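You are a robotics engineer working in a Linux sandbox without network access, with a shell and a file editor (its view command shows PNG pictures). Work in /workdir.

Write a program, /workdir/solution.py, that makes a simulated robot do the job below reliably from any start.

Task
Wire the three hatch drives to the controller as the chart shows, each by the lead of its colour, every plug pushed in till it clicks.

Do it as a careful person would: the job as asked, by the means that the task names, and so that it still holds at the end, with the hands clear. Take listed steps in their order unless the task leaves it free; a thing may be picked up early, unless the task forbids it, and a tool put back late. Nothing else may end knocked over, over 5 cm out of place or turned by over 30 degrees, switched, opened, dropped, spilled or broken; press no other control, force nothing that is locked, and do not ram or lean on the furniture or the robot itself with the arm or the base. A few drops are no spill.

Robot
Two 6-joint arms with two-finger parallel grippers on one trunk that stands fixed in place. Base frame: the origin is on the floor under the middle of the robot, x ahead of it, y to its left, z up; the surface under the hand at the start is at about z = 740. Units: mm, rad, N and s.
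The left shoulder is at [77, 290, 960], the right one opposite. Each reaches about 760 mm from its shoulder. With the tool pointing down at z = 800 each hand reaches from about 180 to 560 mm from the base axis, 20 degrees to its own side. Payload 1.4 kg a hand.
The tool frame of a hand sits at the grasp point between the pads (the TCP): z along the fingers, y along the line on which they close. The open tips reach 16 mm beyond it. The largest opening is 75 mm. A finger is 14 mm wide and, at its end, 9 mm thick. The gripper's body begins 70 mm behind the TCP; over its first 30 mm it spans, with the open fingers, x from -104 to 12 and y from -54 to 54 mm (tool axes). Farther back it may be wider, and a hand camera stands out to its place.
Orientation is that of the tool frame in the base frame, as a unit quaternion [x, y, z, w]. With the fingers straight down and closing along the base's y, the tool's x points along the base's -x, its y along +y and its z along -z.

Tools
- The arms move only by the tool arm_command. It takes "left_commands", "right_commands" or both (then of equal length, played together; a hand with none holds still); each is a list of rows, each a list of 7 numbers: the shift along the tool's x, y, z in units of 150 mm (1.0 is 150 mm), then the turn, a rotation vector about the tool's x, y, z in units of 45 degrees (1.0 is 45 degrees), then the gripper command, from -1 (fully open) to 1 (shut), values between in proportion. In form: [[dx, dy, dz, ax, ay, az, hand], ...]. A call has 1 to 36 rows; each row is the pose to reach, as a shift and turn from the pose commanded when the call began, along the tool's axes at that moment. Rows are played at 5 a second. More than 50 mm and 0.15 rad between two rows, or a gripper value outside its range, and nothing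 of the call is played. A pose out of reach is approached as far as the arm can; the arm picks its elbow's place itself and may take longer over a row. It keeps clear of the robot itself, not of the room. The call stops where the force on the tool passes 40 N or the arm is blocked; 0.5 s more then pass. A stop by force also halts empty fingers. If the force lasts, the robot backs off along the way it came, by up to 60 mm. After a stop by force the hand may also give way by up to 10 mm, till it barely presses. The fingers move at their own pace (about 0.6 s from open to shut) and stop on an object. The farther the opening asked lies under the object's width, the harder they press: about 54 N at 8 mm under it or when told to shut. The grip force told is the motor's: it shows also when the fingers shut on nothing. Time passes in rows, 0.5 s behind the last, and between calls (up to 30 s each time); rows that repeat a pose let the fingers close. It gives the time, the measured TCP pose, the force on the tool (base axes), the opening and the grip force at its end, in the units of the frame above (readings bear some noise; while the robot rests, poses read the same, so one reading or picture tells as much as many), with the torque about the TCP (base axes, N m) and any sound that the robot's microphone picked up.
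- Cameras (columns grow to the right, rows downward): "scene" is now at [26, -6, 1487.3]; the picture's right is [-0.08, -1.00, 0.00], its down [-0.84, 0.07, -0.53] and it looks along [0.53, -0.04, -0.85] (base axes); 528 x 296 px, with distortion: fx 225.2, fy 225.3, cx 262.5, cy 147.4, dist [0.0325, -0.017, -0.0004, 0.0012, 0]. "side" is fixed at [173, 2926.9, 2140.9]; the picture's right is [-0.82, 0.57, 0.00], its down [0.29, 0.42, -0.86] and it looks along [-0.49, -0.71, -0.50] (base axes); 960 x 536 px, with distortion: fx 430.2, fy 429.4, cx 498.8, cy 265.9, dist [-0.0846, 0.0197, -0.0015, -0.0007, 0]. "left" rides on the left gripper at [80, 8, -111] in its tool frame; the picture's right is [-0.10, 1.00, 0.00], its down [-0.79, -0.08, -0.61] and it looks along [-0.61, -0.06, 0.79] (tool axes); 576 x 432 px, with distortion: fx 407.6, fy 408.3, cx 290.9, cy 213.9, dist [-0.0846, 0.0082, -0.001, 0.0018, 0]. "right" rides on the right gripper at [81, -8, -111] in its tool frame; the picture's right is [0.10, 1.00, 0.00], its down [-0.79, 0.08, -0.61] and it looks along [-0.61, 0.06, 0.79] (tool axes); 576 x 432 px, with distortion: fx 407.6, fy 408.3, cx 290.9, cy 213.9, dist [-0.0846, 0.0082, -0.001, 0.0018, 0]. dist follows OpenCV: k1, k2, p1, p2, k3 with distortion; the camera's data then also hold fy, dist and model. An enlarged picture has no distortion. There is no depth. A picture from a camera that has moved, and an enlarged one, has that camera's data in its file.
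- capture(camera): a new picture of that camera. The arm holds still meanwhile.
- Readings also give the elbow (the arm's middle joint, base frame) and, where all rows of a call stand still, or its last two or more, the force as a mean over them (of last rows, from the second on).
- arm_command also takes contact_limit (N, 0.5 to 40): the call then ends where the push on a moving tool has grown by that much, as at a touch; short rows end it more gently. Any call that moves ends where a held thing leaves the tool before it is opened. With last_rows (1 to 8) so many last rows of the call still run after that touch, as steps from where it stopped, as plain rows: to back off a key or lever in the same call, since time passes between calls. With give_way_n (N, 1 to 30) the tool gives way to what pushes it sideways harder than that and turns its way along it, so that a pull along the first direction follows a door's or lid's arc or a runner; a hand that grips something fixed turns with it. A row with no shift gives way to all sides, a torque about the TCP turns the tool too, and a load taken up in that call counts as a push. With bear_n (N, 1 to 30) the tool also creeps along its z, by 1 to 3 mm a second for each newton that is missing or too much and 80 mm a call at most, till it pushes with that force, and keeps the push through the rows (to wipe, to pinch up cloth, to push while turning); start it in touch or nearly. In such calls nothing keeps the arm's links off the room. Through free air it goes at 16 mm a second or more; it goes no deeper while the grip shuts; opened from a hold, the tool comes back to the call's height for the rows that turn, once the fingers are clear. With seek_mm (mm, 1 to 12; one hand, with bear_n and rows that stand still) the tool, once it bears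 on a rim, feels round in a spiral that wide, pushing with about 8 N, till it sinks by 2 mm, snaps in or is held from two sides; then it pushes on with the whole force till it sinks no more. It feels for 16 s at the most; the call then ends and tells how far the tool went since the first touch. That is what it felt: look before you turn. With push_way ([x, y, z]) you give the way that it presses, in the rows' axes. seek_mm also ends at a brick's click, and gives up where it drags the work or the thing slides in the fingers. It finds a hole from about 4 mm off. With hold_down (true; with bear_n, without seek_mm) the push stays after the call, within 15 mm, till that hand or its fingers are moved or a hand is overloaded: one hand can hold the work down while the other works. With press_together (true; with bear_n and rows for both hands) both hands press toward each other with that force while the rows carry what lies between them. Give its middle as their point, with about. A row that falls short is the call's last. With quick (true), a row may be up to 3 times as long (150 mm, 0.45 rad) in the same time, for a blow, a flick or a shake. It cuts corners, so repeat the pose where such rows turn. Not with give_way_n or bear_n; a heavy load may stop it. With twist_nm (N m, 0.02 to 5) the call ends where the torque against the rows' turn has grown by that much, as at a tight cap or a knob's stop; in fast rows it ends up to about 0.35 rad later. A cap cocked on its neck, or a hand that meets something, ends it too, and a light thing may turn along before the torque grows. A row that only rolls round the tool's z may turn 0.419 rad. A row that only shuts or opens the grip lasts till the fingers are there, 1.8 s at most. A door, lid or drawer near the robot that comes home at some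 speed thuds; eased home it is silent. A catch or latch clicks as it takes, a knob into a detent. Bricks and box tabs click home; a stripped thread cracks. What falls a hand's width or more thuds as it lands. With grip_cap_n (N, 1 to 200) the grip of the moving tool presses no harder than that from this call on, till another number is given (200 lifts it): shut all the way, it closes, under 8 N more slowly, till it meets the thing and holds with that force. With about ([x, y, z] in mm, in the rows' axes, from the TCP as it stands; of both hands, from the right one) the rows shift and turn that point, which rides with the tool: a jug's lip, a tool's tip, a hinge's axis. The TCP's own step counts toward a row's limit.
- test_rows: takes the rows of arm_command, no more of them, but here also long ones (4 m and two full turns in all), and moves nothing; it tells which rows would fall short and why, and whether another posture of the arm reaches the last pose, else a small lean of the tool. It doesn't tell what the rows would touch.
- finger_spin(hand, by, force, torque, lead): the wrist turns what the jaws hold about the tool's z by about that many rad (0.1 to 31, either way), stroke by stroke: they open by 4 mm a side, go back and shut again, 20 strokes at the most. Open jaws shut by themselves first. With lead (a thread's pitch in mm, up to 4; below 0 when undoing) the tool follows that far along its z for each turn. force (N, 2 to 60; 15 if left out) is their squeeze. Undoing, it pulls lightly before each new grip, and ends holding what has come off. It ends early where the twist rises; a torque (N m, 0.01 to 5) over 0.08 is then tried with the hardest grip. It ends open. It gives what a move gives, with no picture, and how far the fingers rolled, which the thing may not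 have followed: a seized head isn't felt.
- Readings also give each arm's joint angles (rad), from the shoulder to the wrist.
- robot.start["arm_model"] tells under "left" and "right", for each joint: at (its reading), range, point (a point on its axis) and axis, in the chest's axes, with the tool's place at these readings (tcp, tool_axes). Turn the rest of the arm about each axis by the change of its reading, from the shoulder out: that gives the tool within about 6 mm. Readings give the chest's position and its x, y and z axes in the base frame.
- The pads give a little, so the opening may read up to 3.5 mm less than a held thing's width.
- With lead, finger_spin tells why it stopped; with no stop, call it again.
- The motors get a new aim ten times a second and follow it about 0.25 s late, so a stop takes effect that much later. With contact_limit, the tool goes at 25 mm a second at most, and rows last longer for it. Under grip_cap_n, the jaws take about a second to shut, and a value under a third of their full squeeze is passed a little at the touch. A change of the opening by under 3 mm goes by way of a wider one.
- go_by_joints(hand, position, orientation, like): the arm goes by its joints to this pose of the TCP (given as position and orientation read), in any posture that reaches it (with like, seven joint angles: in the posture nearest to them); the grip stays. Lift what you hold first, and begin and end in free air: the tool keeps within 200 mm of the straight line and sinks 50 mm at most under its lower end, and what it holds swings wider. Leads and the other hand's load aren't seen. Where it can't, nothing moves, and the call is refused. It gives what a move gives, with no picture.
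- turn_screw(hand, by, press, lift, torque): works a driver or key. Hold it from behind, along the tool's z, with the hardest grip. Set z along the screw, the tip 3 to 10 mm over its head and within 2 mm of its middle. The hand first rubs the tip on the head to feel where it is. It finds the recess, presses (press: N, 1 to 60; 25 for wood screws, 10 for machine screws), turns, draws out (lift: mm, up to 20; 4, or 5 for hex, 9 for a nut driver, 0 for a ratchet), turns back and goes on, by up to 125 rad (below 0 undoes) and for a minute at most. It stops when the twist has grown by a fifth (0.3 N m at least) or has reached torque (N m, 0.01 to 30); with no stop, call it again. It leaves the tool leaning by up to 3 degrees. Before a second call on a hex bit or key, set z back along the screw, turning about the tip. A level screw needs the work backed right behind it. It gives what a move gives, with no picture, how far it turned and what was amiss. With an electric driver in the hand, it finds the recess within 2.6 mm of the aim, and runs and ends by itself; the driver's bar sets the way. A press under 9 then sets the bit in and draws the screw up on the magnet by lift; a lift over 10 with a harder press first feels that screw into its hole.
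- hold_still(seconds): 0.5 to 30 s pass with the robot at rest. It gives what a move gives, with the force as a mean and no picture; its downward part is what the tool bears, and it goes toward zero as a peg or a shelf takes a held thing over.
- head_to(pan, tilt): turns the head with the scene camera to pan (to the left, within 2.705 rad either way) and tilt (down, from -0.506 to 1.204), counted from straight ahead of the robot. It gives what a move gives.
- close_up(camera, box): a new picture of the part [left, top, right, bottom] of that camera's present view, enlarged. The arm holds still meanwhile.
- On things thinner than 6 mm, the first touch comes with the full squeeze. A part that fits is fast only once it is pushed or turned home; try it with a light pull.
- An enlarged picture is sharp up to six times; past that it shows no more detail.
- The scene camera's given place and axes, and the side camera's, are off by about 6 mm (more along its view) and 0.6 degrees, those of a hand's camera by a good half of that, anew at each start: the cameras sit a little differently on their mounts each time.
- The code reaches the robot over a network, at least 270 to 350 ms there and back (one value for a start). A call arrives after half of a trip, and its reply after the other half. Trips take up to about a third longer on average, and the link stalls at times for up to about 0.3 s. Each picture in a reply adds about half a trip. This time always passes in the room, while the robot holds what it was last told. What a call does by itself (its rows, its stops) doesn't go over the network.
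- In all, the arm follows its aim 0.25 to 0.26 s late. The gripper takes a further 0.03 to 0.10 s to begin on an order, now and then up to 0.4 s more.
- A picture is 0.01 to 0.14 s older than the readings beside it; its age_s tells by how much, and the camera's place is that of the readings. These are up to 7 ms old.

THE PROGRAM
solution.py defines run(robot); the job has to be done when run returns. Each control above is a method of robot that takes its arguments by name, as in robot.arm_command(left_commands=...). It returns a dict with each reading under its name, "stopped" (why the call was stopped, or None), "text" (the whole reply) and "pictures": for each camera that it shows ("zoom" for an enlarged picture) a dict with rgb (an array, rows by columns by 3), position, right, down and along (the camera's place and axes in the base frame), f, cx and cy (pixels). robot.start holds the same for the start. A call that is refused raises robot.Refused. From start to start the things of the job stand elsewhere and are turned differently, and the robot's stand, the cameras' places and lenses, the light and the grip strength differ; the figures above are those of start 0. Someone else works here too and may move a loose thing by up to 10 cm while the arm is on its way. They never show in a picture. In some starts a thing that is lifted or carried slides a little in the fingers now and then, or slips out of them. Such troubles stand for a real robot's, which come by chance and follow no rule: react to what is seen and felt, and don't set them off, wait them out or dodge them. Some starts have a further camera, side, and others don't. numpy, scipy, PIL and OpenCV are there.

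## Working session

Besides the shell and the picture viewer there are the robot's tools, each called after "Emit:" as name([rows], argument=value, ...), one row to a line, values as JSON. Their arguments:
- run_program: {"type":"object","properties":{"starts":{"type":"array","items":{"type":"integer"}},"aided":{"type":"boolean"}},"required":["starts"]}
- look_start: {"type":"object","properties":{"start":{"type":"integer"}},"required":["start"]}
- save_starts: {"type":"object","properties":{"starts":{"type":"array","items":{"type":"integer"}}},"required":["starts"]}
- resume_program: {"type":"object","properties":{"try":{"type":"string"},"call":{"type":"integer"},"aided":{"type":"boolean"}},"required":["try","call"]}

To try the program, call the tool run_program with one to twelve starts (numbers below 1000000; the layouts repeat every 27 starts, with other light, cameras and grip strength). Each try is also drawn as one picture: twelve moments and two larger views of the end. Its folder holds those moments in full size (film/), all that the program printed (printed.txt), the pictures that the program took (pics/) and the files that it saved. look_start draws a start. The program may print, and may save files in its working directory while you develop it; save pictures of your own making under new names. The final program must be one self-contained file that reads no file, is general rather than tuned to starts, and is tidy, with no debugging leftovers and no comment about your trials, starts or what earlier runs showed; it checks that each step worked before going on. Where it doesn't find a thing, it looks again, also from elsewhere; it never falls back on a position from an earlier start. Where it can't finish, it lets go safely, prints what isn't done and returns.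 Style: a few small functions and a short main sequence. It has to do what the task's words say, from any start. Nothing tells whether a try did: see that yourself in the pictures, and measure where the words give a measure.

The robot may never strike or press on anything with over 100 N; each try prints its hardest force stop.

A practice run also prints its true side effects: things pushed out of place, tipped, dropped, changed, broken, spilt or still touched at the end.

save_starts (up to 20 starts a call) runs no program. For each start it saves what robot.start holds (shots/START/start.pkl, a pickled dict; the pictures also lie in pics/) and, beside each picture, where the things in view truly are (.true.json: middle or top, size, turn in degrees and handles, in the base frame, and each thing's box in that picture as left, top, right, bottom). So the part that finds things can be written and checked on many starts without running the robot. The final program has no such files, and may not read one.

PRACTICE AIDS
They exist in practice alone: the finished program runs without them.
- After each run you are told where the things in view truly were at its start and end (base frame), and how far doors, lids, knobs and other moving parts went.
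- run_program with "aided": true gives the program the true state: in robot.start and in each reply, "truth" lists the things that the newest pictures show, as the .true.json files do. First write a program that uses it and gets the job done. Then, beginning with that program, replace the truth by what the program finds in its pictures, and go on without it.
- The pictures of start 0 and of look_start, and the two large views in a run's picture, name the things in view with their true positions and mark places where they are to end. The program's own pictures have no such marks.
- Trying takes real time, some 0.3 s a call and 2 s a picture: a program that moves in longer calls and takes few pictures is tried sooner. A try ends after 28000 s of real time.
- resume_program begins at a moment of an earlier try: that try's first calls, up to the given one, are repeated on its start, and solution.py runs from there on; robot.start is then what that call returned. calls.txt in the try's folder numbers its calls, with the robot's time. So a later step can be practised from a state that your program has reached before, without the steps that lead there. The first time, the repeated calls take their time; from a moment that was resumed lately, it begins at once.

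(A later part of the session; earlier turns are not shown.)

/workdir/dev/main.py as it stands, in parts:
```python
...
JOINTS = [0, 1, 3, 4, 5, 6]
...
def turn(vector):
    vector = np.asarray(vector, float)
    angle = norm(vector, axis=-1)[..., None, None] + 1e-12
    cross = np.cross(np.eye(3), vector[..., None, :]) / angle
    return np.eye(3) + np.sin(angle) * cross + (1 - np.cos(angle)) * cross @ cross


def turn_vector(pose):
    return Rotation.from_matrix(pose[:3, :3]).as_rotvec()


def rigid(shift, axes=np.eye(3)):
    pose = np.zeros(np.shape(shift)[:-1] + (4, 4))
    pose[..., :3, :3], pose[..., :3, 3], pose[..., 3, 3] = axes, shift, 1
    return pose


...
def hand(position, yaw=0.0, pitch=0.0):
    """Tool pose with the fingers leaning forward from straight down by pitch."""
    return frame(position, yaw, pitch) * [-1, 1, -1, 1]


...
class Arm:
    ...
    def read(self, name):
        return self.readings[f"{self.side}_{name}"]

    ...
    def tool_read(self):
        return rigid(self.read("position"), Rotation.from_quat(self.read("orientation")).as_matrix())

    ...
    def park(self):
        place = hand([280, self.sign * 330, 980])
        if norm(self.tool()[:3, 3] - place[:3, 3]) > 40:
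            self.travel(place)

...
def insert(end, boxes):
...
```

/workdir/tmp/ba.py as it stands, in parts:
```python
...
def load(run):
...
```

```bash
cd /workdir && cat > tmp/track.py <<'EOF'
import sys,pickle; sys.path.insert(0,'dev')
from main import *
run,side,a,b=sys.argv[1],sys.argv[2],int(sys.argv[3]),int(sys.argv[4])
L=pickle.load(open(f'runs/{run}/log.pkl','rb'))
class R: start=L[0][2]
A=Arm(R,side); t=0
for i,(n,k,q) in enumerate(L[:b+1]):
    if n=='arm_command':
        A.readings.update(q)
        if side+'_commands' in k:
            row=np.array(k[side+'_commands'][-1]); A.aim=A.aim@rigid(row[:3]*150,turn(row[3:6]*np.pi/4))
            if i>=a: print(i,len(k[side+'_commands']),'%.1fs'%(q['time_s']-t),'aim',A.aim[:3,3].round(),'off',(A.tool_read()-A.aim)[:3,3].round(),np.degrees(turn_vector(A.tool_read()@inv(A.aim))).round(),'q',np.round(np.array(A.read('joint angles'))[JOINTS],2).tolist(),'elb',np.round(A.read('elbow')),'F',np.round(A.read('force')),q['stopped'] and q['stopped'][:40], [l for l in q['text'].splitlines() if not l.startswith(('time_s','left_','right_','chest','head pan','stops so'))] or '')
            if q['stopped']: A.aim=A.tool_read()
        t=q['time_s']
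print(A.limits.T.round(2).tolist())
EOF
python3 tmp/track.py 024_start4 right 72 112 | cut -c1-220;  python3 tmp/track.py 024_start23 left 76 100 | cut -c1-220
```

```text
73 9 3.1s aim [ 344. -285.  856.] off [-3.  1. -6.] [-0.  1. -0.] q [-0.24, 0.04, 2.42, 0.59, 1.32, 1.96] elb [  88. -309. 1222.] F [ 0.  1. -2.] None ["right joints allow a turn about the tool's z of: [0.0, -4.189]"]
74 25 6.0s aim [ 293. -126.  847.] off [-0.  0.  1.] [ 0. -0. -0.] q [0.4, 0.41, 1.95, 0.93, 1.36, 0.96] elb [ 176. -252. 1201.] F [-3. -2. -0.] None ["right joints allow a turn about the tool's z of: [1.047, -3.142]"]
75 7 2.3s aim [ 303. -130.  767.] off [-1.  3.  4.] [ 0.  0. -0.] q [0.38, 0.63, 1.98, 0.69, 1.36, 0.94] elb [ 220. -232. 1174.] F [-1. -1.  0.] None ["right joints allow a turn about the tool's z of: [1.047, -3.142]"]
76 5 1.8s aim [ 309. -128.  756.] off [-3.  2.  3.] [ 0.  0. -0.] q [0.38, 0.66, 1.98, 0.64, 1.36, 0.94] elb [ 228. -230. 1168.] F [-2. -0.  1.] None ["right joints allow a turn about the tool's z of: [1.047, -3.142]"]
77 1 1.2s aim [ 309. -128.  756.] off [-3.  1.  3.] [ 0.  0. -0.] q [0.38, 0.66, 1.98, 0.64, 1.36, 0.94] elb [ 232. -232. 1171.] F [-2. -0.  1.] None ["right joints allow a turn about the tool's z of: [1.047, -3.142]"]
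78 8 2.5s aim [ 292. -123.  854.] off [-3. -4. -5.] [-1.  1.  0.] q [0.4, 0.39, 1.97, 0.92, 1.36, 0.96] elb [ 171. -251. 1204.] F [ 0. -0. -1.] None ["right joints allow a turn about the tool's z of: [1.047, -3.142]"]
79 12 3.2s aim [ 265. -128.  889.] off [ 2.  2. -2.] [ 0.  0. -1.] q [0.64, 0.2, 1.98, 0.95, 1.57, 0.38] elb [ 118. -258. 1215.] F [2. 2. 1.] None ["right joints allow a turn about the tool's z of: [1.745, -2.618]"]
81 26 6.9s aim [ 274. -115.  852.] off [-1.  0. -1.] [-0.  1.  0.] q [0.96, -0.0, 2.44, 0.43, 2.22, 1.21] elb [  71. -285. 1224.] F [ 1.  2. -0.] None ["right joints allow a turn about the tool's z of: [0.698, -2.269]"]
82 8 1.3s aim [ 282. -120.  784.] off [-7.  4. 57.] [ 1. -0. -0.] q [0.95, 0.02, 2.46, 0.37, 2.22, 1.2] elb [  74. -280. 1224.] F [-1.  1.  1.] None ["right hand out of reach, approached as far as the arm can: row 2 (row
84 3 2.2s aim [ 276. -114.  856.] off [-8.  0. 48.] [-0.  1.  0.] q [0.98, -0.13, 2.3, 0.69, 2.22, 1.23] elb [  52. -312. 1224.] F [-1. -3. -1.] None ["right joints allow a turn about the tool's z of: [0.698, -3.491]"]
85 8 2.5s aim [ 267. -116.  847.] off [-8.  3. 55.] [1. 0. 0.] q [1.07, -0.13, 2.34, 0.69, 2.34, 1.33] elb [  54. -313. 1222.] F [2. 0. 0.] None ["right joints allow a turn about the tool's z of: [0.698, -2.618]"]
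86 13 3.2s aim [ 276. -120.  786.] off [-8.  4. 67.] [ 1. -0. -0.] q [1.04, -0.01, 2.46, 0.43, 2.34, 1.28] elb [  67. -287. 1223.] F [-1.  1.  2.] None ["right hand out of reach, approached as far as the arm can: row 12 
88 1 1.6s aim [ 276. -120.  786.] off [-8.  4. 66.] [ 1. -0. -0.] q [1.04, -0.0, 2.46, 0.43, 2.34, 1.28] elb [  69. -285. 1224.] F [-1. -0.  1.] None ["right joints allow a turn about the tool's z of: [0.698, -1.92]"]
89 30 6.9s aim [ 269. -124.  887.] off [-10.   2.  63.] [ 0. -0. -0.] q [0.66, 0.12, 1.82, 1.18, 1.57, 0.4] elb [  97. -270. 1221.] F [-3. -1. -2.] None ["right joints allow a turn about the tool's z of: [1.745, -2.618]"
91 30 7.8s aim [ 274. -116.  852.] off [-9.  2. 64.] [0. 1. 0.] q [0.99, -0.15, 2.27, 0.75, 2.22, 1.25] elb [  48. -316. 1220.] F [-0. -0.  2.] None ["right joints allow a turn about the tool's z of: [0.698, -3.491]"]
92 15 3.9s aim [ 282. -122.  784.] off [-9.  4. 65.] [ 1. -0.  0.] q [0.96, -0.0, 2.44, 0.42, 2.22, 1.21] elb [  71. -287. 1223.] F [-1. -1.  2.] None ["right joints allow a turn about the tool's z of: [0.698, -2.094]"]
94 4 2.5s aim [ 267. -114.  853.] off [-11.   2.  58.] [-0.  1.  0.] q [1.04, -0.16, 2.32, 0.73, 2.28, 1.28] elb [  47. -319. 1222.] F [ 1.  0. -1.] None ["right joints allow a turn about the tool's z of: [0.698, -3.665]
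95 13 3.5s aim [ 274. -120.  790.] off [-8.  5. 68.] [ 1. -0. -0.] q [1.01, -0.04, 2.45, 0.45, 2.27, 1.24] elb [  67. -289. 1222.] F [-0.  0.  1.] None ["right joints allow a turn about the tool's z of: [0.698, -2.094]"]
97 5 2.8s aim [ 262. -116.  852.] off [-8.  3. 64.] [ 0.  0. -1.] q [1.05, -0.22, 2.35, 0.68, 2.27, 1.18] elb [  39. -334. 1217.] F [1. 2. 0.] None ["right joints allow a turn about the tool's z of: [0.873, -3.491]"]
98 15 3.8s aim [ 270. -122.  792.] off [-8.  3. 68.] [ 1. -0. -0.] q [1.01, -0.1, 2.51, 0.38, 2.26, 1.13] elb [  55. -310. 1224.] F [-2.  1.  2.] None ["right joints allow a turn about the tool's z of: [0.873, -1.92]"]
100 14 4.6s aim [ 264. -123.  788.] off [-8.  4. 66.] [ 0. -0.  0.] q [0.95, -0.12, 2.51, 0.39, 2.12, 1.02] elb [  54. -310. 1222.] F [-1. -1.  2.] None ["right joints allow a turn about the tool's z of: [1.047, -1.92]"]
101 11 2.0s aim [ 269. -125.  746.] off [-11.   5.  86.] [ 0. -0.  1.] q [0.94, -0.05, 2.57, 0.26, 2.11, 1.0] elb [  67. -294. 1223.] F [-1.  0.  1.] None ["right hand out of reach, approached as far as the arm can: row 
102 8 1.2s aim [ 274. -125.  719.] off [-16.   3. 113.] [-1.  0.  1.] q [0.94, -0.05, 2.57, 0.25, 2.11, 0.98] elb [  67. -294. 1223.] F [-1. -0.  1.] None ["right hand out of reach, approached as far as the arm can: row 
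103 8 1.3s aim [ 279. -124.  692.] off [-22.  -0. 138.] [-2.  0.  2.] q [0.94, -0.05, 2.58, 0.25, 2.11, 0.97] elb [  62. -291. 1226.] F [-0.  2.  1.] None ["right hand out of reach, approached as far as the arm can: row 
104 12 1.1s aim [ 276. -128.  639.] off [-19.   3. 192.] [-2.  0.  2.] q [0.94, -0.05, 2.58, 0.25, 2.11, 0.97] elb [  62. -291. 1226.] F [1. 2. 1.] None ["right hand out of reach, approached as far as the arm can: row 1 
105 1 1.6s aim [ 276. -128.  639.] off [-19.   3. 192.] [-2.  0.  3.] q [0.94, -0.05, 2.58, 0.25, 2.11, 0.97] elb [  62. -291. 1226.] F [0. 0. 0.] None ["right joints allow a turn about the tool's z of: [1.047, -1.745]"]
106 4 1.6s aim [ 279. -122.  734.] off [-22.   4. 183.] [-2.  1.  3.] q [0.96, -0.24, 2.34, 0.67, 2.13, 0.97] elb [  38. -334. 1218.] F [ 1. -0. -2.] None ["right joints allow a turn about the tool's z of: [1.047, -3.316
107 24 5.7s aim [ 288. -127.  765.] off [-21.   6. 189.] [-2. -1.  2.] q [0.66, 0.14, 1.78, 1.2, 1.58, 0.38] elb [ 104. -266. 1222.] F [-3. -1. -2.] None ["right joints allow a turn about the tool's z of: [1.745, -2.618]
109 21 6.1s aim [ 245. -103.  728.] off [-21.   4. 189.] [-2.  1.  2.] q [0.89, -0.1, 2.16, 0.88, 1.78, 0.89] elb [  57. -305. 1221.] F [2. 2. 1.] None ["right joints allow a turn about the tool's z of: [1.047, -3.142]"]
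110 13 3.4s aim [ 253. -106.  659.] off [-19.   4. 194.] [-1. -1.  2.] q [0.85, 0.02, 2.32, 0.6, 1.78, 0.85] elb [  76. -284. 1223.] F [-1.  0.  2.] None ["right joints allow a turn about the tool's z of: [1.222, -2.269]
111 12 3.3s aim [ 256. -106.  646.] off [-19.   3. 193.] [-1. -1.  2.] q [0.85, 0.05, 2.35, 0.54, 1.78, 0.84] elb [  82. -276. 1226.] F [-1.  1.  1.] None ["right joints allow a turn about the tool's z of: [1.222, -1.92]
112 18 3.7s aim [ 238. -123.  575.] off [-10.   8. 211.] [-2. -1.  2.] q [0.84, 0.16, 2.5, 0.27, 1.78, 0.84] elb [ 104. -253. 1220.] F [0. 1. 1.] None ["right hand out of reach, approached as far as the arm can: row 14 (
[[-2.58, -1.54, 0.03, -1.54, 0.03, -2.06], [3.02, 2.06, 3.05, 1.54, 3.11, 2.06]]
76 8 3.0s aim [368. 174. 854.] off [-3.  4. -6.] [ 0.  1. -0.] q [0.38, 0.34, 1.95, 0.92, 1.81, 1.89] elb [ 161.  262. 1209.] F [-0.  0. -1.] None ["left joints allow a turn about the tool's z of: [4.189, 0.0]"]
77 18 4.6s aim [247. -88. 847.] off [-0.  1.  4.] [-1.  0.  1.] q [1.12, 0.66, 1.43, 1.03, 1.83, 1.59] elb [ 140.  136. 1168.] F [-2.  6. -1.] None ["left joints allow a turn about the tool's z of: [3.84, -0.349]"]
78 7 2.0s aim [263. -83. 765.] off [-5. -4. 23.] [-1.  0.  0.] q [1.1, 0.78, 1.51, 0.83, 1.82, 1.57] elb [ 155.  117. 1147.] F [-1.  2.  1.] None ["left hand out of reach, approached as far as the arm can: row 6 (row 6: 
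79 8 1.9s aim [263. -83. 752.] off [-6. -3. 35.] [-0.  0.  0.] q [1.1, 0.78, 1.51, 0.84, 1.82, 1.57] elb [ 152.  118. 1147.] F [-0.  1.  2.] None ["left hand out of reach, approached as far as the arm can: row 5 (row 5: 
80 1 1.3s aim [263. -83. 752.] off [-6. -3. 34.] [-1.  0.  0.] q [1.1, 0.78, 1.51, 0.83, 1.82, 1.57] elb [ 152.  118. 1147.] F [0. 0. 0.] None ["left joints allow a turn about the tool's z of: [2.269, -0.349]"]
81 7 2.2s aim [245. -88. 856.] off [-5.  3. 20.] [ 1.  1. -0.] q [1.13, 0.64, 1.37, 1.14, 1.82, 1.61] elb [ 134.  140. 1173.] F [ 0.  0. -2.] None ["left joints allow a turn about the tool's z of: [3.84, -0.349]"]
82 19 4.7s aim [318. -31. 885.] off [-6. -0. 30.] [-0. -0.  1.] q [0.87, 0.74, 1.06, 1.31, 1.56, 0.4] elb [ 186.  149. 1155.] F [-3.  4. -1.] None ["left joints allow a turn about the tool's z of: [2.443, -1.571]"]
84 30 7.8s aim [310. -29. 856.] off [-5.  0. 23.] [ 1.  1. -0.] q [1.06, 0.26, 2.03, 0.28, 2.04, 0.62] elb [ 105.  223. 1216.] F [ 2. -2. -1.] None ["left joints allow a turn about the tool's z of: [2.793, -1.396]"]
85 8 2.0s aim [320. -24. 786.] off [-8. -3. 54.] [-1.  0.  1.] q [1.04, 0.35, 2.1, 0.12, 2.03, 0.61] elb [ 115.  205. 1208.] F [-1. -1.  1.] None ["left hand out of reach, approached as far as the arm can: row 6 (row 6: 
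87 4 2.7s aim [312. -30. 860.] off [-7.  4. 41.] [1. 1. 0.] q [1.05, 0.23, 1.98, 0.38, 2.02, 0.63] elb [ 102.  230. 1219.] F [ 1.  1. -0.] None ["left joints allow a turn about the tool's z of: [2.793, -1.396]"]
88 6 2.1s aim [306. -26. 848.] off [-7. -2. 55.] [-1.  1.  0.] q [1.08, 0.2, 2.03, 0.33, 2.06, 0.63] elb [  93.  236. 1216.] F [-0.  1.  1.] None ["left joints allow a turn about the tool's z of: [2.793, -1.396]"]
89 10 2.7s aim [316. -23. 789.] off [-9. -3. 56.] [-1.  0.  0.] q [1.06, 0.32, 2.13, 0.1, 2.05, 0.61] elb [ 112.  210. 1212.] F [ 0. -1.  2.] None ["left hand out of reach, approached as far as the arm can: row 9 (row 9:
91 3 2.4s aim [308. -29. 860.] off [-9.  3. 43.] [1. 1. 0.] q [1.07, 0.2, 2.02, 0.35, 2.05, 0.63] elb [  96.  236. 1220.] F [ 1.  0. -1.] None ["left joints allow a turn about the tool's z of: [2.793, -1.396]"]
92 12 3.3s aim [299. -23. 850.] off [-9. -2. 53.] [-1.  1.  1.] q [1.17, 0.13, 2.24, 0.04, 2.26, 0.6] elb [  79.  252. 1218.] F [ 1. -1.  1.] None ["left joints allow a turn about the tool's z of: [2.793, -1.396]"]
93 11 2.5s aim [310. -20. 788.] off [-16.  -4.  90.] [-0.  1.  0.] q [1.16, 0.19, 2.28, -0.07, 2.25, 0.6] elb [  86.  238. 1218.] F [0. 0. 2.] None ["left hand out of reach, approached as far as the arm can: row 8 (row 8
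95 1 2.2s aim [310. -20. 788.] off [-16.  -3.  89.] [-0.  1.  0.] q [1.16, 0.2, 2.28, -0.07, 2.25, 0.6] elb [  90.  235. 1216.] F [-1. -1.  1.] None ["left joints allow a turn about the tool's z of: [1.92, -1.396]"]
96 35 7.9s aim [308. -25. 885.] off [-15.  -2.  88.] [0. 0. 0.] q [0.9, 0.7, 0.91, 1.52, 1.56, 0.42] elb [ 177.  152. 1164.] F [-5.  4. -3.] None ["left joints allow a turn about the tool's z of: [2.618, -1.571]"]
98 34 1.9s aim [310. -29. 856.] off [-17.   2. 119.] [ 15.  39. -10.] q [0.9, 0.7, 0.89, 1.53, 1.56, 0.42] elb [ 177.  152. 1164.] F [-4.  4. -2.] None ['left hand out of reach, approached as far as the arm can: row 1 (r
99 36 1.1s aim [321. -28. 795.] off [-28.   2. 181.] [ 15.  39. -10.] q [0.9, 0.7, 0.89, 1.53, 1.56, 0.42] elb [ 177.  152. 1164.] F [-4.  3. -3.] None ['left hand out of reach, approached as far as the arm can: row 1 (r
100 1 1.0s aim [321. -28. 795.] off [-28.   2. 181.] [ 15.  39. -10.] q [0.9, 0.7, 0.89, 1.53, 1.56, 0.42] elb [ 177.  152. 1164.] F [-2.  3. -2.] None ["left joints allow a turn about the tool's z of: [0.349, -1.571]"]
[[-2.58, -1.54, 0.03, -1.54, 0.03, -2.06], [3.02, 2.06, 3.05, 1.54, 3.11, 2.06]]
```

```bash
cd /workdir && python3 - <<'EOF'
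import pickle,glob,re,collections
L=pickle.load(open('runs/024_start4/log.pkl','rb'))
print(L[82][2]['text']); print(L[82][2].keys()); print(L[82][2]['stopped'])
L=pickle.load(open('runs/024_start23/log.pkl','rb'))
for i in (78,85,98): print([l for l in L[i][2]['text'].splitlines() if 'reach' in l])
C=collections.Counter()
for f in sorted(glob.glob('runs/02[0-4]_*/log.pkl')):
    first=[]
    for i,(n,k,q) in enumerate(pickle.load(open(f,'rb'))):
        for l in q.get('text','').splitlines():
            if not l.startswith(('time_s','left_','right_','chest','head pan','stops so','left joints allow','right joints allow')):
                C[re.sub(r'[-\d.]+','#',l)[:150]]+=1
                if 'reach' in l: first.append(i)
    if first: print(f,first[:8])
for k,v in C.most_common(40): print(v,k)
EOF
```

```text
time_s: 211.4
left_position: [285.3, 336.2, 979.5]
left_orientation: [-0.001, 0.999, 0.033, 0.018]
left_force: [-1.0, -0.6, -0.2]
left_ft_torque: [0.05, 0.0, 0.05]
left_grip_width: 28.5
left_gripper_force: 0.1
left_joint angles: [-0.096, -0.04, 0.0, 1.864, 1.278, 1.634, -0.094]
left_elbow: [71.7, 301.4, 1224.4]
right_position: [274.7, -116.5, 840.7]
right_orientation: [0.164, 0.924, -0.03, 0.344]
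right_force: [-0.8, 0.7, 1.1]
right_ft_torque: [0.0, -0.02, -0.04]
right_grip_width: 25.3
right_gripper_force: 0.0
right_joint angles: [0.951, 0.023, 0.0, 2.463, 0.367, 2.224, 1.203]
right_elbow: [73.6, -280.0, 1223.7]
right hand out of reach, approached as far as the arm can: row 2 (row 2: the arm would meet the robot's body; short by 7.0 mm and 0.0 rad)
right joints allow a turn about the tool's z of: [0.698, -2.094]
chest position: [0.2, 0.1, 959.9]
chest axes: [[1.0, 0.0, 0.0], [0.0, 1.0, 0.0], [0.0, 0.0, 1.0]]
head pan, tilt: [-0.024, 1.094]
dict_keys(['stopped', 'text', 'time_s', 'left_position', 'left_orientation', 'left_force', 'left_ft_torque', 'left_grip_width', 'left_gripper_force', 'left_joint angles', 'left_elbow', 'right_position', 'right_orientation', 'right_force', 'right_ft_torque', 'right_grip_width', 'right_gripper_force', 'right_joint angles', 'right_elbow', 'right hand out of reach, approached as far as the arm can', "right joints allow a turn about the tool's z of", 'chest position', 'chest axes', 'head pan, tilt', 'truth', 'pictures'])
None
["left hand out of reach, approached as far as the arm can: row 6 (row 6: the arm would meet the robot's body; short by 16.0 mm and 0.0 rad)"]
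["left hand out of reach, approached as far as the arm can: row 6 (row 6: the arm would meet the robot's body; short by 7.0 mm and 0.0 rad)"]
['left hand out of reach, approached as far as the arm can: row 1 (row 1: joint 4 at its end (1 is at the shoulder); short by 38.0 mm and 0.017 rad)']
runs/021_start21/log.pkl [404, 423]
runs/021_start23/log.pkl [193]
runs/021_start4/log.pkl [155]
runs/021_start6/log.pkl [544]
runs/024_start23/log.pkl [78, 79, 85, 89, 93, 98, 99, 102]
runs/024_start4/log.pkl [82, 86, 101, 102, 103, 104, 112, 117]
3554 # times; it has an f, cx and cy of its own
1277 taken
153 right hand out of reach, approached as far as the arm can: row # (row #: the arm would meet the robot's body; short by # mm and # rad)
131 heard: snap
130 left hand out of reach, approached as far as the arm can: row # (row #: joint # at its end (# is at the shoulder); short by # mm and # rad)
112 stopped in row # (left hand): the arm was blocked (hand on something outside); the commanded pose is now the measured one
90 right hand out of reach, approached as far as the arm can: row # (row #: joint # at its end (# is at the shoulder); short by # mm and # rad)
66 stopped in row # (right hand): the arm was blocked (hand on something outside); the commanded pose is now the measured one
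30 stopped in row # (right hand): the arm was blocked; the commanded pose is now the measured one
25 stopped in row # (left hand): the arm was blocked; the commanded pose is now the measured one
22 right hand out of reach, approached as far as the arm can: row # (row #: the arm can't take that pose from this posture; short by # mm and # rad)
16 right hand out of reach, approached as far as the arm can: row # (row #: the arm would meet the other arm; short by # mm and # rad)
13 left hand out of reach, approached as far as the arm can: row # (row #: the arm would meet the other arm; short by # mm and # rad)
10 left hand out of reach, approached as far as the arm can: row # (row #: the arm would meet the robot's body; short by # mm and # rad)
```

```bash
cd /workdir && echo == 22; grep -v '  mv' runs/024_start22/trace.txt | grep -A4 'controller A try' | grep -v -e '^--' | head -70 | cut -c1-170; echo == 0; grep -v '  mv' runs/024_start0/trace.txt | sed -n '/controller C try 0/,$p' | grep -E 'found|take|down|width|TROUBLE|hover|hold|!' | cut -c1-150 | head -110
```

```text
== 22
 75 blue controller A try 0 t 111.5
 77  found [ 439.1 -408.6  746.9] -133.5 T[ 449 -406  747] 90
 77  take (7, -2, 0, 0, 0) 6 5 [ 439.8 -407.9  760.9]
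 84  down [-1.6  0.3 -0.8]
 85  width 13.9
 92 blue controller A try 1 t 224.3
 94  found [ 380.5 -237.7  747. ] -176.1 T[ 390 -242  748] 88
 94 TROUBLE the plug lies out of reach
 95 blue controller A try 2 t 259.1
 97  found [ 380.  -237.5  747.2] -176.1 T[ 390 -242  748] 88
 97 TROUBLE the plug lies out of reach
 98 blue controller A try 3 t 292.7
100  found [ 379.6 -237.8  747.2] -176.2 T[ 390 -242  748] 88
100 TROUBLE the plug lies out of reach
101 blue controller A try 4 t 325.5
103  found [ 379.4 -238.2  747.2] -176.2 T[ 390 -242  748] 88
103 TROUBLE the plug lies out of reach
104 blue controller A try 5 t 358.5
106  found [ 380.1 -239.7  747.1] -176.2 T[ 390 -242  748] 88
106 TROUBLE the plug lies out of reach
107 blue controller A try 6 t 391.2
109  found [ 380.1 -239.2  747.2] -176.3 T[ 390 -242  748] 88
109 TROUBLE the plug lies out of reach
110 red controller B try 0 t 424.1
112  found [ 490.6 -478.2  747.1] -85.1 T[ 497 -473  747] 90
251 blue controller A try 0 t 718.9
253  found [ 402.  -228.   747.1] 165.5 T[ 410 -233  756] 61
253  take (7, -2, -15, -30, 0) 6 5 [ 401.7 -222.8  759. ]
258  down [ 7.1  0.5 11. ]
258 TROUBLE the fingers did not get down to the table
260 blue controller A try 1 t 766.0
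262  found [ 404.2 -232.   747.1] 162.1 T[ 413 -235  754] 69
262  take (50, -7, -15, -30, 0) 6 5 [ 444.8 -239.8  754. ]
266  down [ 1.8  0.  10.3]
266 TROUBLE the fingers did not get down to the table
268 blue controller A try 2 t 798.0
270  found [ 403.7 -231.4  747.1] 161.7 T[ 412 -234  753] 71
270  take (50, -7, -15, -30, 0) 6 5 [ 444.5 -239.1  754. ]
274  down [ 2.9 -0.6 10.4]
274 TROUBLE the fingers did not get down to the table
276 blue controller A try 3 t 831.4
278  found [ 404.9 -230.   747. ] 160.9 T[ 413 -233  753] 70
278  take (50, -7, -15, -30, 0) 6 5 [ 445.5 -238.2  753.9]
282  down [ 1.2  0.4 10.7]
282 TROUBLE the fingers did not get down to the table
284 blue controller A try 4 t 867.3
286  found [ 404.5 -229.4  747.1] 160.4 T[ 413 -233  753] 71
286  take (50, -7, -15, -30, 0) 6 5 [ 445.  -238.5  754. ]
290  down [-0.5 -1.4 10.2]
290 TROUBLE the fingers did not get down to the table
292 blue controller A try 5 t 903.5
294  found [ 404.  -228.7  747. ] 159.5 T[ 412 -232  753] 71
294  take (50, -7, -15, -30, 0) 6 5 [ 444.5 -237.8  753.9]
298  down [ 1.8  0.2 10.5]
298 TROUBLE the fingers did not get down to the table
300 blue controller A try 6 t 939.2
302  found [ 405.1 -227.8  747.1] 159.2 T[ 413 -231  753] 72
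302  take (50, -7, -15, -30, 0) 6 5 [ 445.6 -237.2  754. ]
306  down [ 1.4  1.  10.2]
306 TROUBLE the fingers did not get down to the table
320 blue controller A try 0 t 987.2
322  found [ 404.8 -225.9  747. ] 159.1 T[ 413 -231  753] 72
322  take (7, -2, -15, -20, 0) 6 5 [ 403.9 -221.9  758.9]
326  down [ 0.4 -3.4  2.4]
327  width 13.5
335 blue controller A try 1 t 1050.8
337  found [ 445.3 -113.8  747.2] 3.7 T[ 449 -121  749] 86
340   roll 1.1 [np.float64(0.92), np.float64(0.88), np.float64(0.92)]
340  hover (40, 0, 0) [ 437.6 -117.9  749.4] 3.1 tilt [-4.7  0. ] 0.92 T[ 449 -121  749] 86
342  down [ 0.3  0.4 -0.4]
== 0
129  found [ 514.8 -199.5  747.1] -68.0 T[ 514 -196  747] 90
129  take (90, -7, 30, -10, 0) 6 5 [ 475.4 -115.7  756.9]
136  down [ 4.4 -0.2  8.5]
136 TROUBLE the fingers did not get down to the table
140  found [ 514.8 -199.4  747. ] -67.9 T[ 514 -196  747] 90
140  take (90, -7, 30, -10, 0) 6 5 [ 475.6 -115.5  756.8]
147  down [1.8 1.  6.8]
148  width 0.2
148 TROUBLE the fingers missed the lead
152  found [ 515.3 -199.6  747. ] -67.7 T[ 514 -196  747] 90
152  take (90, -7, 30, 0, 8) 6 5 [ 474.9 -116.3  756.7]
156  down [5.5 2.5 6.4]
156 TROUBLE the fingers did not get down to the table
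160  found [ 515.6 -199.7  747. ] -67.2 T[ 514 -196  747] 90
160  take (90, -7, 30, 0, 0) 6 5 [ 476.5 -115.6  756.9]
165  down [5.5 1.  6.3]
165 TROUBLE the fingers did not get down to the table
169  found [ 515.4 -199.4  747. ] -66.5 T[ 514 -196  747] 90
169  take (90, -7, 30, 0, 8) 6 5 [ 473.2 -117.   756.7]
173  down [6.2 1.5 4.6]
174  width 0.0
174 TROUBLE the fingers missed the lead
178  found [ 509.4 -199.3  747. ] -58.7 T[ 508 -195  747] 90
178  take (90, -7, 30, 0, 0) 6 5 [ 464.  -118.4  756.8]
182  down [3.8 1.9 4.6]
183  width 0.0
183 TROUBLE the fingers missed the lead
187  found [ 505.2 -199.1  747. ] -59.1 T[ 504 -195  747] 90
187  take (90, -7, 30, 0, 0) 6 5 [ 459.8 -118.3  756.8]
191  down [6.8 3.1 4.3]
191 TROUBLE the fingers did not get down to the table
197  found [373.5 384.7 747.1] 113.3 T[380 382 747] 90
200  hover (40, -8, 0) [372.2 383.9 747. ] 113.2 tilt [-0.5  0. ] 0.91 T[380 382 747] 90
203  down [-0.4  1.3  0. ]
204  width 13.8
207  hold tip [-10.   -0.3  -4.8] pitch 39.4 0.37 tilt 1.4
210  hold tip [-9.8  0.1 -4.6] pitch 39.3 0.37 tilt 0.1
216    ! heard: snap | stopped in row 8 (left hand): the arm was blocked; the commanded pose is now the measured one
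220  found [358.3 269.1 747.1] 80.8 T[365 270 747] 90
223  hover (40, 0, 0) [357.6 272.3 747. ] 81.7 tilt [0.1 0. ] 0.89 T[365 270 747] 90
225  down [1.7 0.6 1.3]
226  width 13.7
230  hold tip [-9.5 -0.1 -3.4] pitch 40.3 0.39 tilt 0.4
233  hold tip [-9.4 -0.  -3.5] pitch 40.3 0.37 tilt 0.6
239    ! heard: snap | stopped in row 8 (left hand): the arm was blocked; the commanded pose is now the measured one
256  found [ 500.1 -187.8  747. ] -67.0 T[ 499 -186  747] 90
256  take (70, -7, 30, 0, 0) 6 5 [ 472.6 -120.4  756.8]
263  down [ 4.8 -1.2  7.2]
263 TROUBLE the fingers did not get down to the table
267  found [ 501.  -190.5  747. ] -67.9 T[ 500 -187  747] 90
267  take (70, -7, 30, 0, 8) 6 5 [ 471.4 -124.1  756.6]
273  down [ 1.5 -0.3  5.5]
274  width 0.0
274 TROUBLE the fingers missed the lead
278  found [ 500.7 -190.6  747.1] -68.4 T[ 500 -186  747] 90
278  take (80, -7, 30, -10, 15) 6 5 [ 467.  -115.2  756.5]
282  down [ 2.2 -0.6  4.8]
283  width 0.2
283 TROUBLE the fingers missed the lead
287  found [ 499.2 -189.4  747. ] -63.2 T[ 498 -186  747] 90
287  take (80, -7, 30, -10, 0) 6 5 [ 464.8 -114.2  756.9]
291  down [1.5 1.  2.3]
292  width 2.2
297  found [ 462.7 -204.4  746.9] -62.3 T[ 461 -201  747] 90
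300  hover (40, 0, 0) [ 464.3 -206.3  744.9] -62.8 tilt [0.1 0. ] 0.93 T[ 461 -201  747] 90
302  down [0.4 0.3 1.7]
303  width 13.7
306  hold tip [-11.   -0.1  -3.7] pitch 40.3 0.40 tilt -1.0
310  hold tip [-11.   -0.1  -4.1] pitch 40.2 0.38 tilt 0.2
310 TROUBLE the plug needs a new grip
311  put down [ 459.6 -213.6  747.5] -50.0
319  found [ 465.8 -229.6  747.1] -56.1 T[ 465 -226  748] 90
322  hover (40, 0, 0) [ 468.6 -230.8  744.9] -56.6 tilt [-0.  0.] 0.92 T[ 465 -226  748] 90
325  down [-0.3 -1.4 -0.7]
326  width 13.5
327 TROUBLE the plug needs a new grip
327  put down [ 459.6 -213.6  747.5] -50.0
334  found [ 466.2 -224.1  747. ] -62.4 T[ 465 -221  747] 90
337  hover (40, 0, 0) [ 468.8 -225.8  744.9] -63.0 tilt [0.1 0. ] 0.92 T[ 465 -221  747] 90
339  down [ 0.   0.1 -0.8]
340  width 13.5
341 TROUBLE the plug needs a new grip
341  put down [ 459.6 -213.6  747.5] -50.0
360  found [ 464.2 -220.8  747. ] -59.7 T[ 463 -219  748] 90
363  hover (40, 0, 0) [ 466.6 -223.9  745. ] -60.6 tilt [0. 0.] 0.93 T[ 463 -219  748] 90
365  down [-0.3 -1.   2.4]
366  width 13.5
370  hold tip [-9.6 -0.1 -3.4] pitch 40.6 0.41 tilt -0.3
373  hold tip [-9.2 -0.  -3.1] pitch 40.7 0.42 tilt -0.3
381    ! heard: snap
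```

```bash
cd /workdir && python3 -c "
import cv2,numpy as np
a=cv2.imread('runs/024_start22/dbg0.jpg'); b=cv2.imread('runs/024_start0/dbg1.jpg'); c=cv2.imread('runs/024_start22/dbg2.jpg')
cv2.imwrite('tmp/m.png',np.vstack([a[288:864],b[:288],c[:288]]))"; grep -v '  mv' runs/024_start22/trace.txt | sed -n '/^ 85 /,/^ 94 /p' | cut -c1-200;  python3 tmp/track.py 024_start22 right 84 93 | cut -c1-170
```

```text
 85  width 13.9
 87  put down [ 426.6 -249.2  747.5] -50.0
 92 blue controller A try 1 t 224.3
 94  found [ 380.5 -237.7  747. ] -176.1 T[ 390 -242  748] 88
84 5 1.9s aim [ 441. -419.  756.] off [8. 1. 9.] [ 0. -1. -0.] q [-0.38, 0.65, 1.87, 0.55, 1.61, 1.97] elb [ 230. -368. 1167.] F [-0.  0.  1.] None ["right joints allow a
85 1 1.3s aim [ 441. -419.  756.] off [8. 1. 9.] [ 0. -1. -0.] q [-0.38, 0.65, 1.87, 0.55, 1.61, 1.98] elb [ 229. -366. 1169.] F [1. 0. 3.] None ["right joints allow a tu
87 8 3.0s aim [ 429. -421.  858.] off [ 1.  3. -6.] [ 1.  0. -0.] q [-0.39, 0.42, 1.83, 0.83, 1.61, 1.96] elb [ 179. -348. 1198.] F [ 0.  1. -2.] None ["right joints allo
88 16 4.2s aim [ 421. -247.  848.] off [ 3. -2.  5.] [ 0. -1. -1.] q [0.06, 0.48, 1.72, 0.86, 1.61, 0.95] elb [ 202. -291. 1189.] F [-3. -0. -0.] None ["right joints allo
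89 7 2.2s aim [ 430. -249.  769.] off [5. 0. 7.] [ 0. -1. -0.] q [0.06, 0.67, 1.77, 0.64, 1.61, 0.94] elb [ 244. -290. 1167.] F [0. 0. 2.] None ["right joints allow a tur
90 4 1.7s aim [ 430. -252.  756.] off [6. 2. 7.] [ 1. -1. -0.] q [0.06, 0.7, 1.77, 0.6, 1.61, 0.94] elb [ 251. -290. 1162.] F [1. 0. 1.] None ["right joints allow a turn 
91 1 1.0s aim [ 430. -252.  756.] off [6. 2. 6.] [ 0. -1. -0.] q [0.06, 0.7, 1.78, 0.6, 1.61, 0.94] elb [ 251. -290. 1162.] F [1. 0. 0.] None ["right joints allow a turn 
92 8 2.4s aim [ 417. -248.  855.] off [-0. -1. -4.] [-0.  0.  0.] q [0.06, 0.47, 1.75, 0.86, 1.61, 0.94] elb [ 202. -290. 1194.] F [-0. -2. -2.] None ["right joints allow
93 12 3.3s aim [ 403. -242.  895.] off [ 2. -1. -4.] [ 0. -0. -1.] q [0.17, 0.44, 1.63, 1.0, 1.61, 0.11] elb [ 189. -278. 1198.] F [ 3. -1. -0.] None ["right joints allow
[[-2.58, -1.54, 0.03, -1.54, 0.03, -2.06], [3.02, 2.06, 3.05, 1.54, 3.11, 2.06]]
```

View /workdir/tmp/m.png

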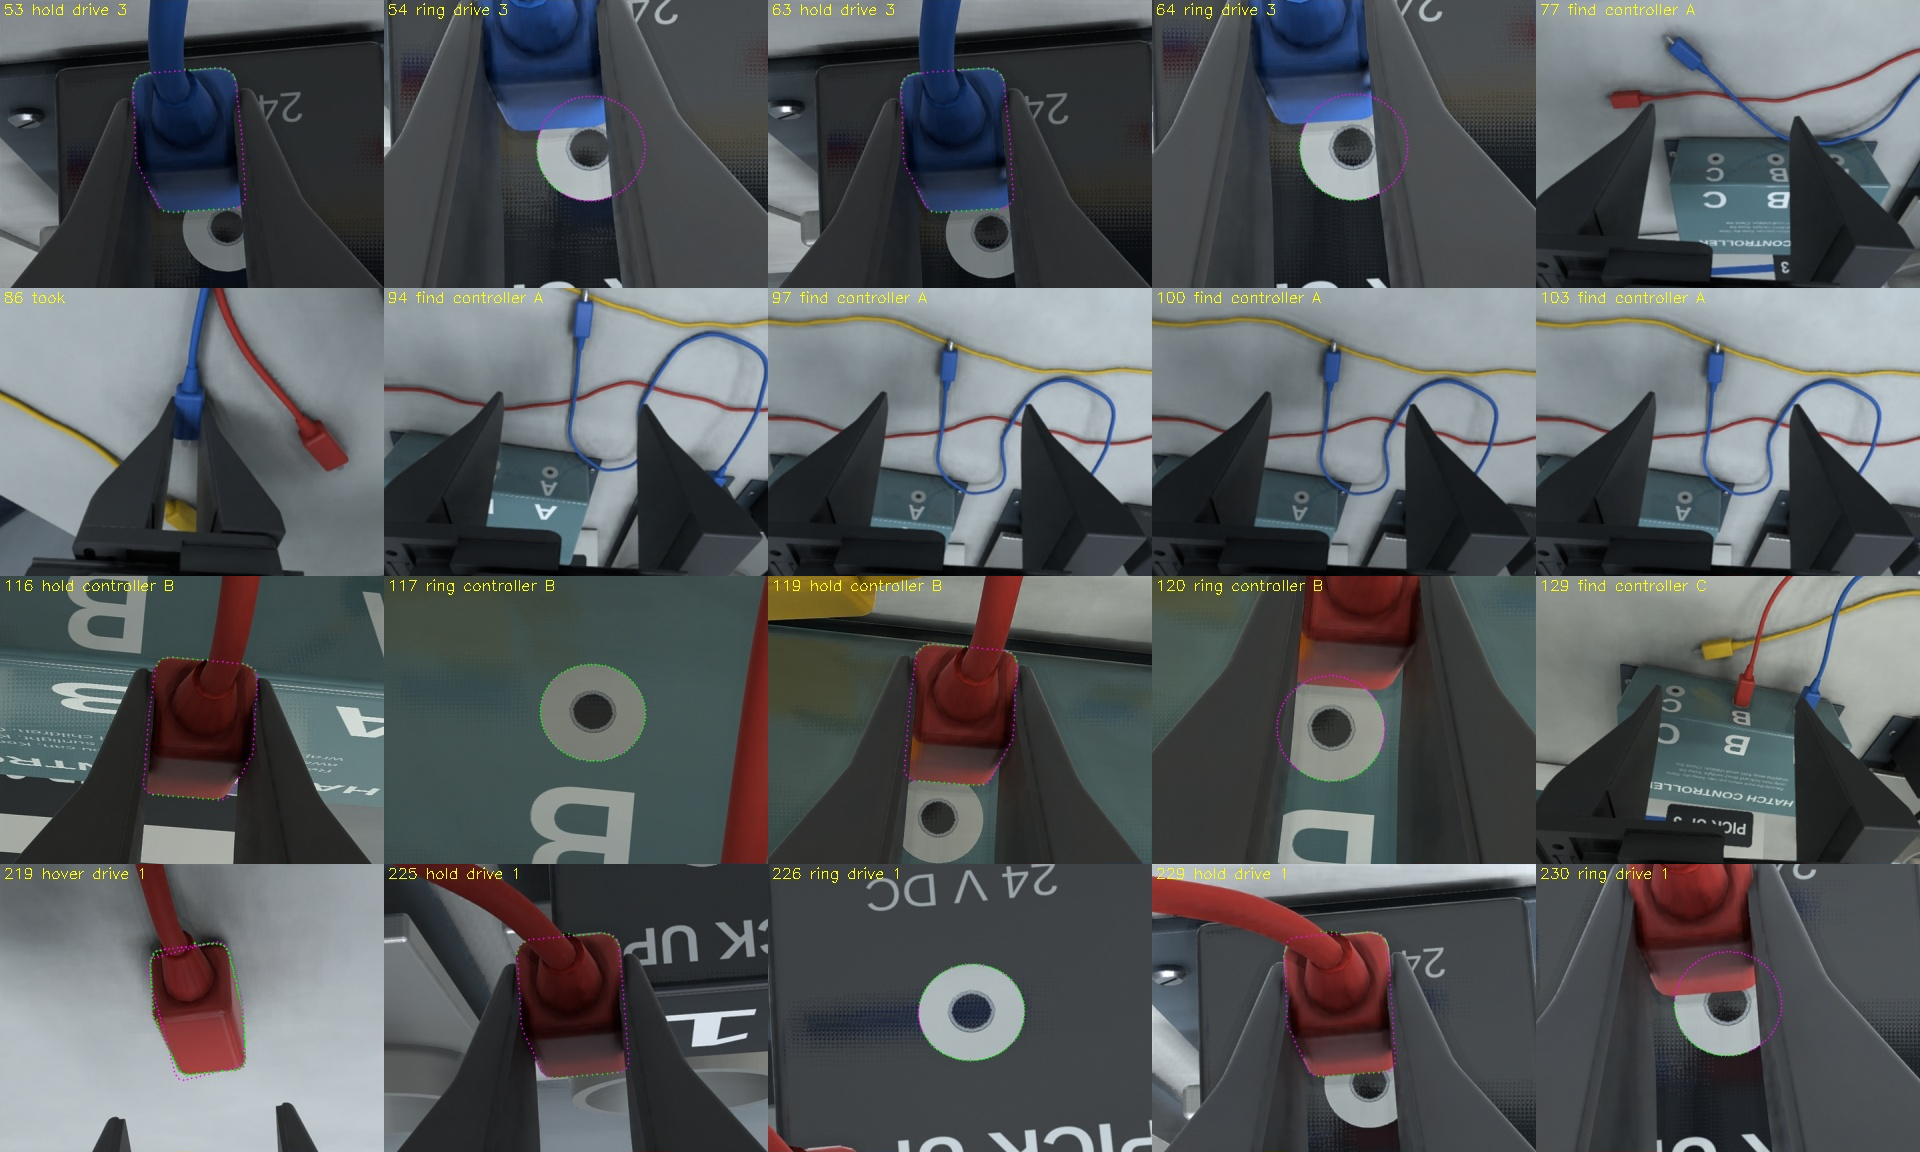

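```bash
cd /workdir && cat > solution.py <<'EOF'
import sys,pickle; sys.path.insert(0,'/workdir/dev')
from main import Arm,hand,inv,np,turn_vector,subdivide
def run(robot):
    A=[Arm(robot,'left'),Arm(robot,'right')]
    for a in A: a.park()
    rng=np.random.default_rng(1); out=[]
    for k in range(420):
        a=A[k%2]; y=a.sign*rng.uniform(-150,380); z=rng.choice([757,790,855]); yaw=a.sign*rng.uniform(-80,120); pitch=rng.choice([40,40,15,0,-15,30])
        x0=480
        poses=[hand([x,y,z],yaw,pitch) for x in range(x0,130,-10)]
        steps=inv(a.aim)@np.array(poses)
        rows=[np.r_[s[:3,3]/150,turn_vector(s)/(np.pi/4),-1].tolist() for s in steps]
        try: r=robot.test_rows(**{a.side+'_commands':rows})
        except robot.Refused as e: print(k,e); continue
        out.append((a.side,y,z,yaw,pitch,poses,r['text']))
        if k<4: print(r['text'][:900])
    pickle.dump((dict(robot.start,pictures={s:robot.start['pictures'][s] for s in('left','right')}),out),open('tests.pkl','wb'))
EOF
```

```text
(no output)
```

Emit:
run_program(starts=[4], aided=true)

```text
start 4: the program ran to its end; ended at 154 s after 422 calls; force stops 0; side effects: none; picture: runs/025_start4/film.png
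truly, at the start (base frame, mm): red lead middle [283.0, -90.0, 743.0]; red plug middle [336.0, 209.0, 747.0], turned 162.0 degrees; red plug middle [225.0, -388.0, 747.0], turned -163.0 degrees; yellow lead middle [354.0, -112.0, 743.0]; yellow plug middle [412.0, 185.0, 747.0], turned -164.0 degrees; yellow plug middle [292.0, -406.0, 747.0], turned -122.0 degrees; blue lead middle [383.0, 21.0, 744.0]; blue plug middle [380.0, 316.0, 747.0], turned -76.0 degrees; blue plug middle [360.0, -257.0, 747.0], turned -60.0 degrees; wiring chart middle [709.0, -329.0, 873.0], turned -88.0 degrees
truly, at the end (base frame, mm): red lead middle [283.0, -90.0, 743.0]; red plug middle [336.0, 209.0, 747.0], turned 162.0 degrees; red plug middle [225.0, -388.0, 747.0], turned -163.0 degrees; yellow lead middle [354.0, -112.0, 743.0]; yellow plug middle [412.0, 185.0, 747.0], turned -164.0 degrees; yellow plug middle [292.0, -406.0, 747.0], turned -122.0 degrees; blue lead middle [383.0, 21.0, 744.0]; blue plug middle [380.0, 316.0, 747.0], turned -76.0 degrees; blue plug middle [360.0, -257.0, 747.0], turned -60.0 degrees
left hand would fall short: row 29, 30, 31, 32, 33, 34, 35 (row 29: the arm would meet the robot's body; short by 7.0 mm and 0.0 rad; no clear posture reaches the last pose from here)
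right hand would fall short: row 18, 19, 20, 21, 22, 23, 24, 25, 26, 27, 28, 29, 30, 31, 32, 33, 34, 35 (row 18: the arm would meet the robot's body; short by 10.0 mm and 0.0 rad; no clear posture reaches the last pose from here)
left hand would fall short: row 21, 22, 23, 24, 25, 26, 27, 28, 29, 30, 31, 32, 33, 34, 35 (row 21: the arm would meet the robot's body; short by 5.0 mm and 0.0 rad; no clear posture reaches the last pose from here)
right hand would fall short: row 1, 2, 3, 4, 5, 6, 7, 8, 9, 10, 11, 12, 13, 14, 15, 16, 30, 31, 32, 33, 34, 35 (row 1: joint 4 at its end (1 is at the shoulder); short by 179.0 mm and 0.192 rad; no clear posture reaches the last pose from here)
```

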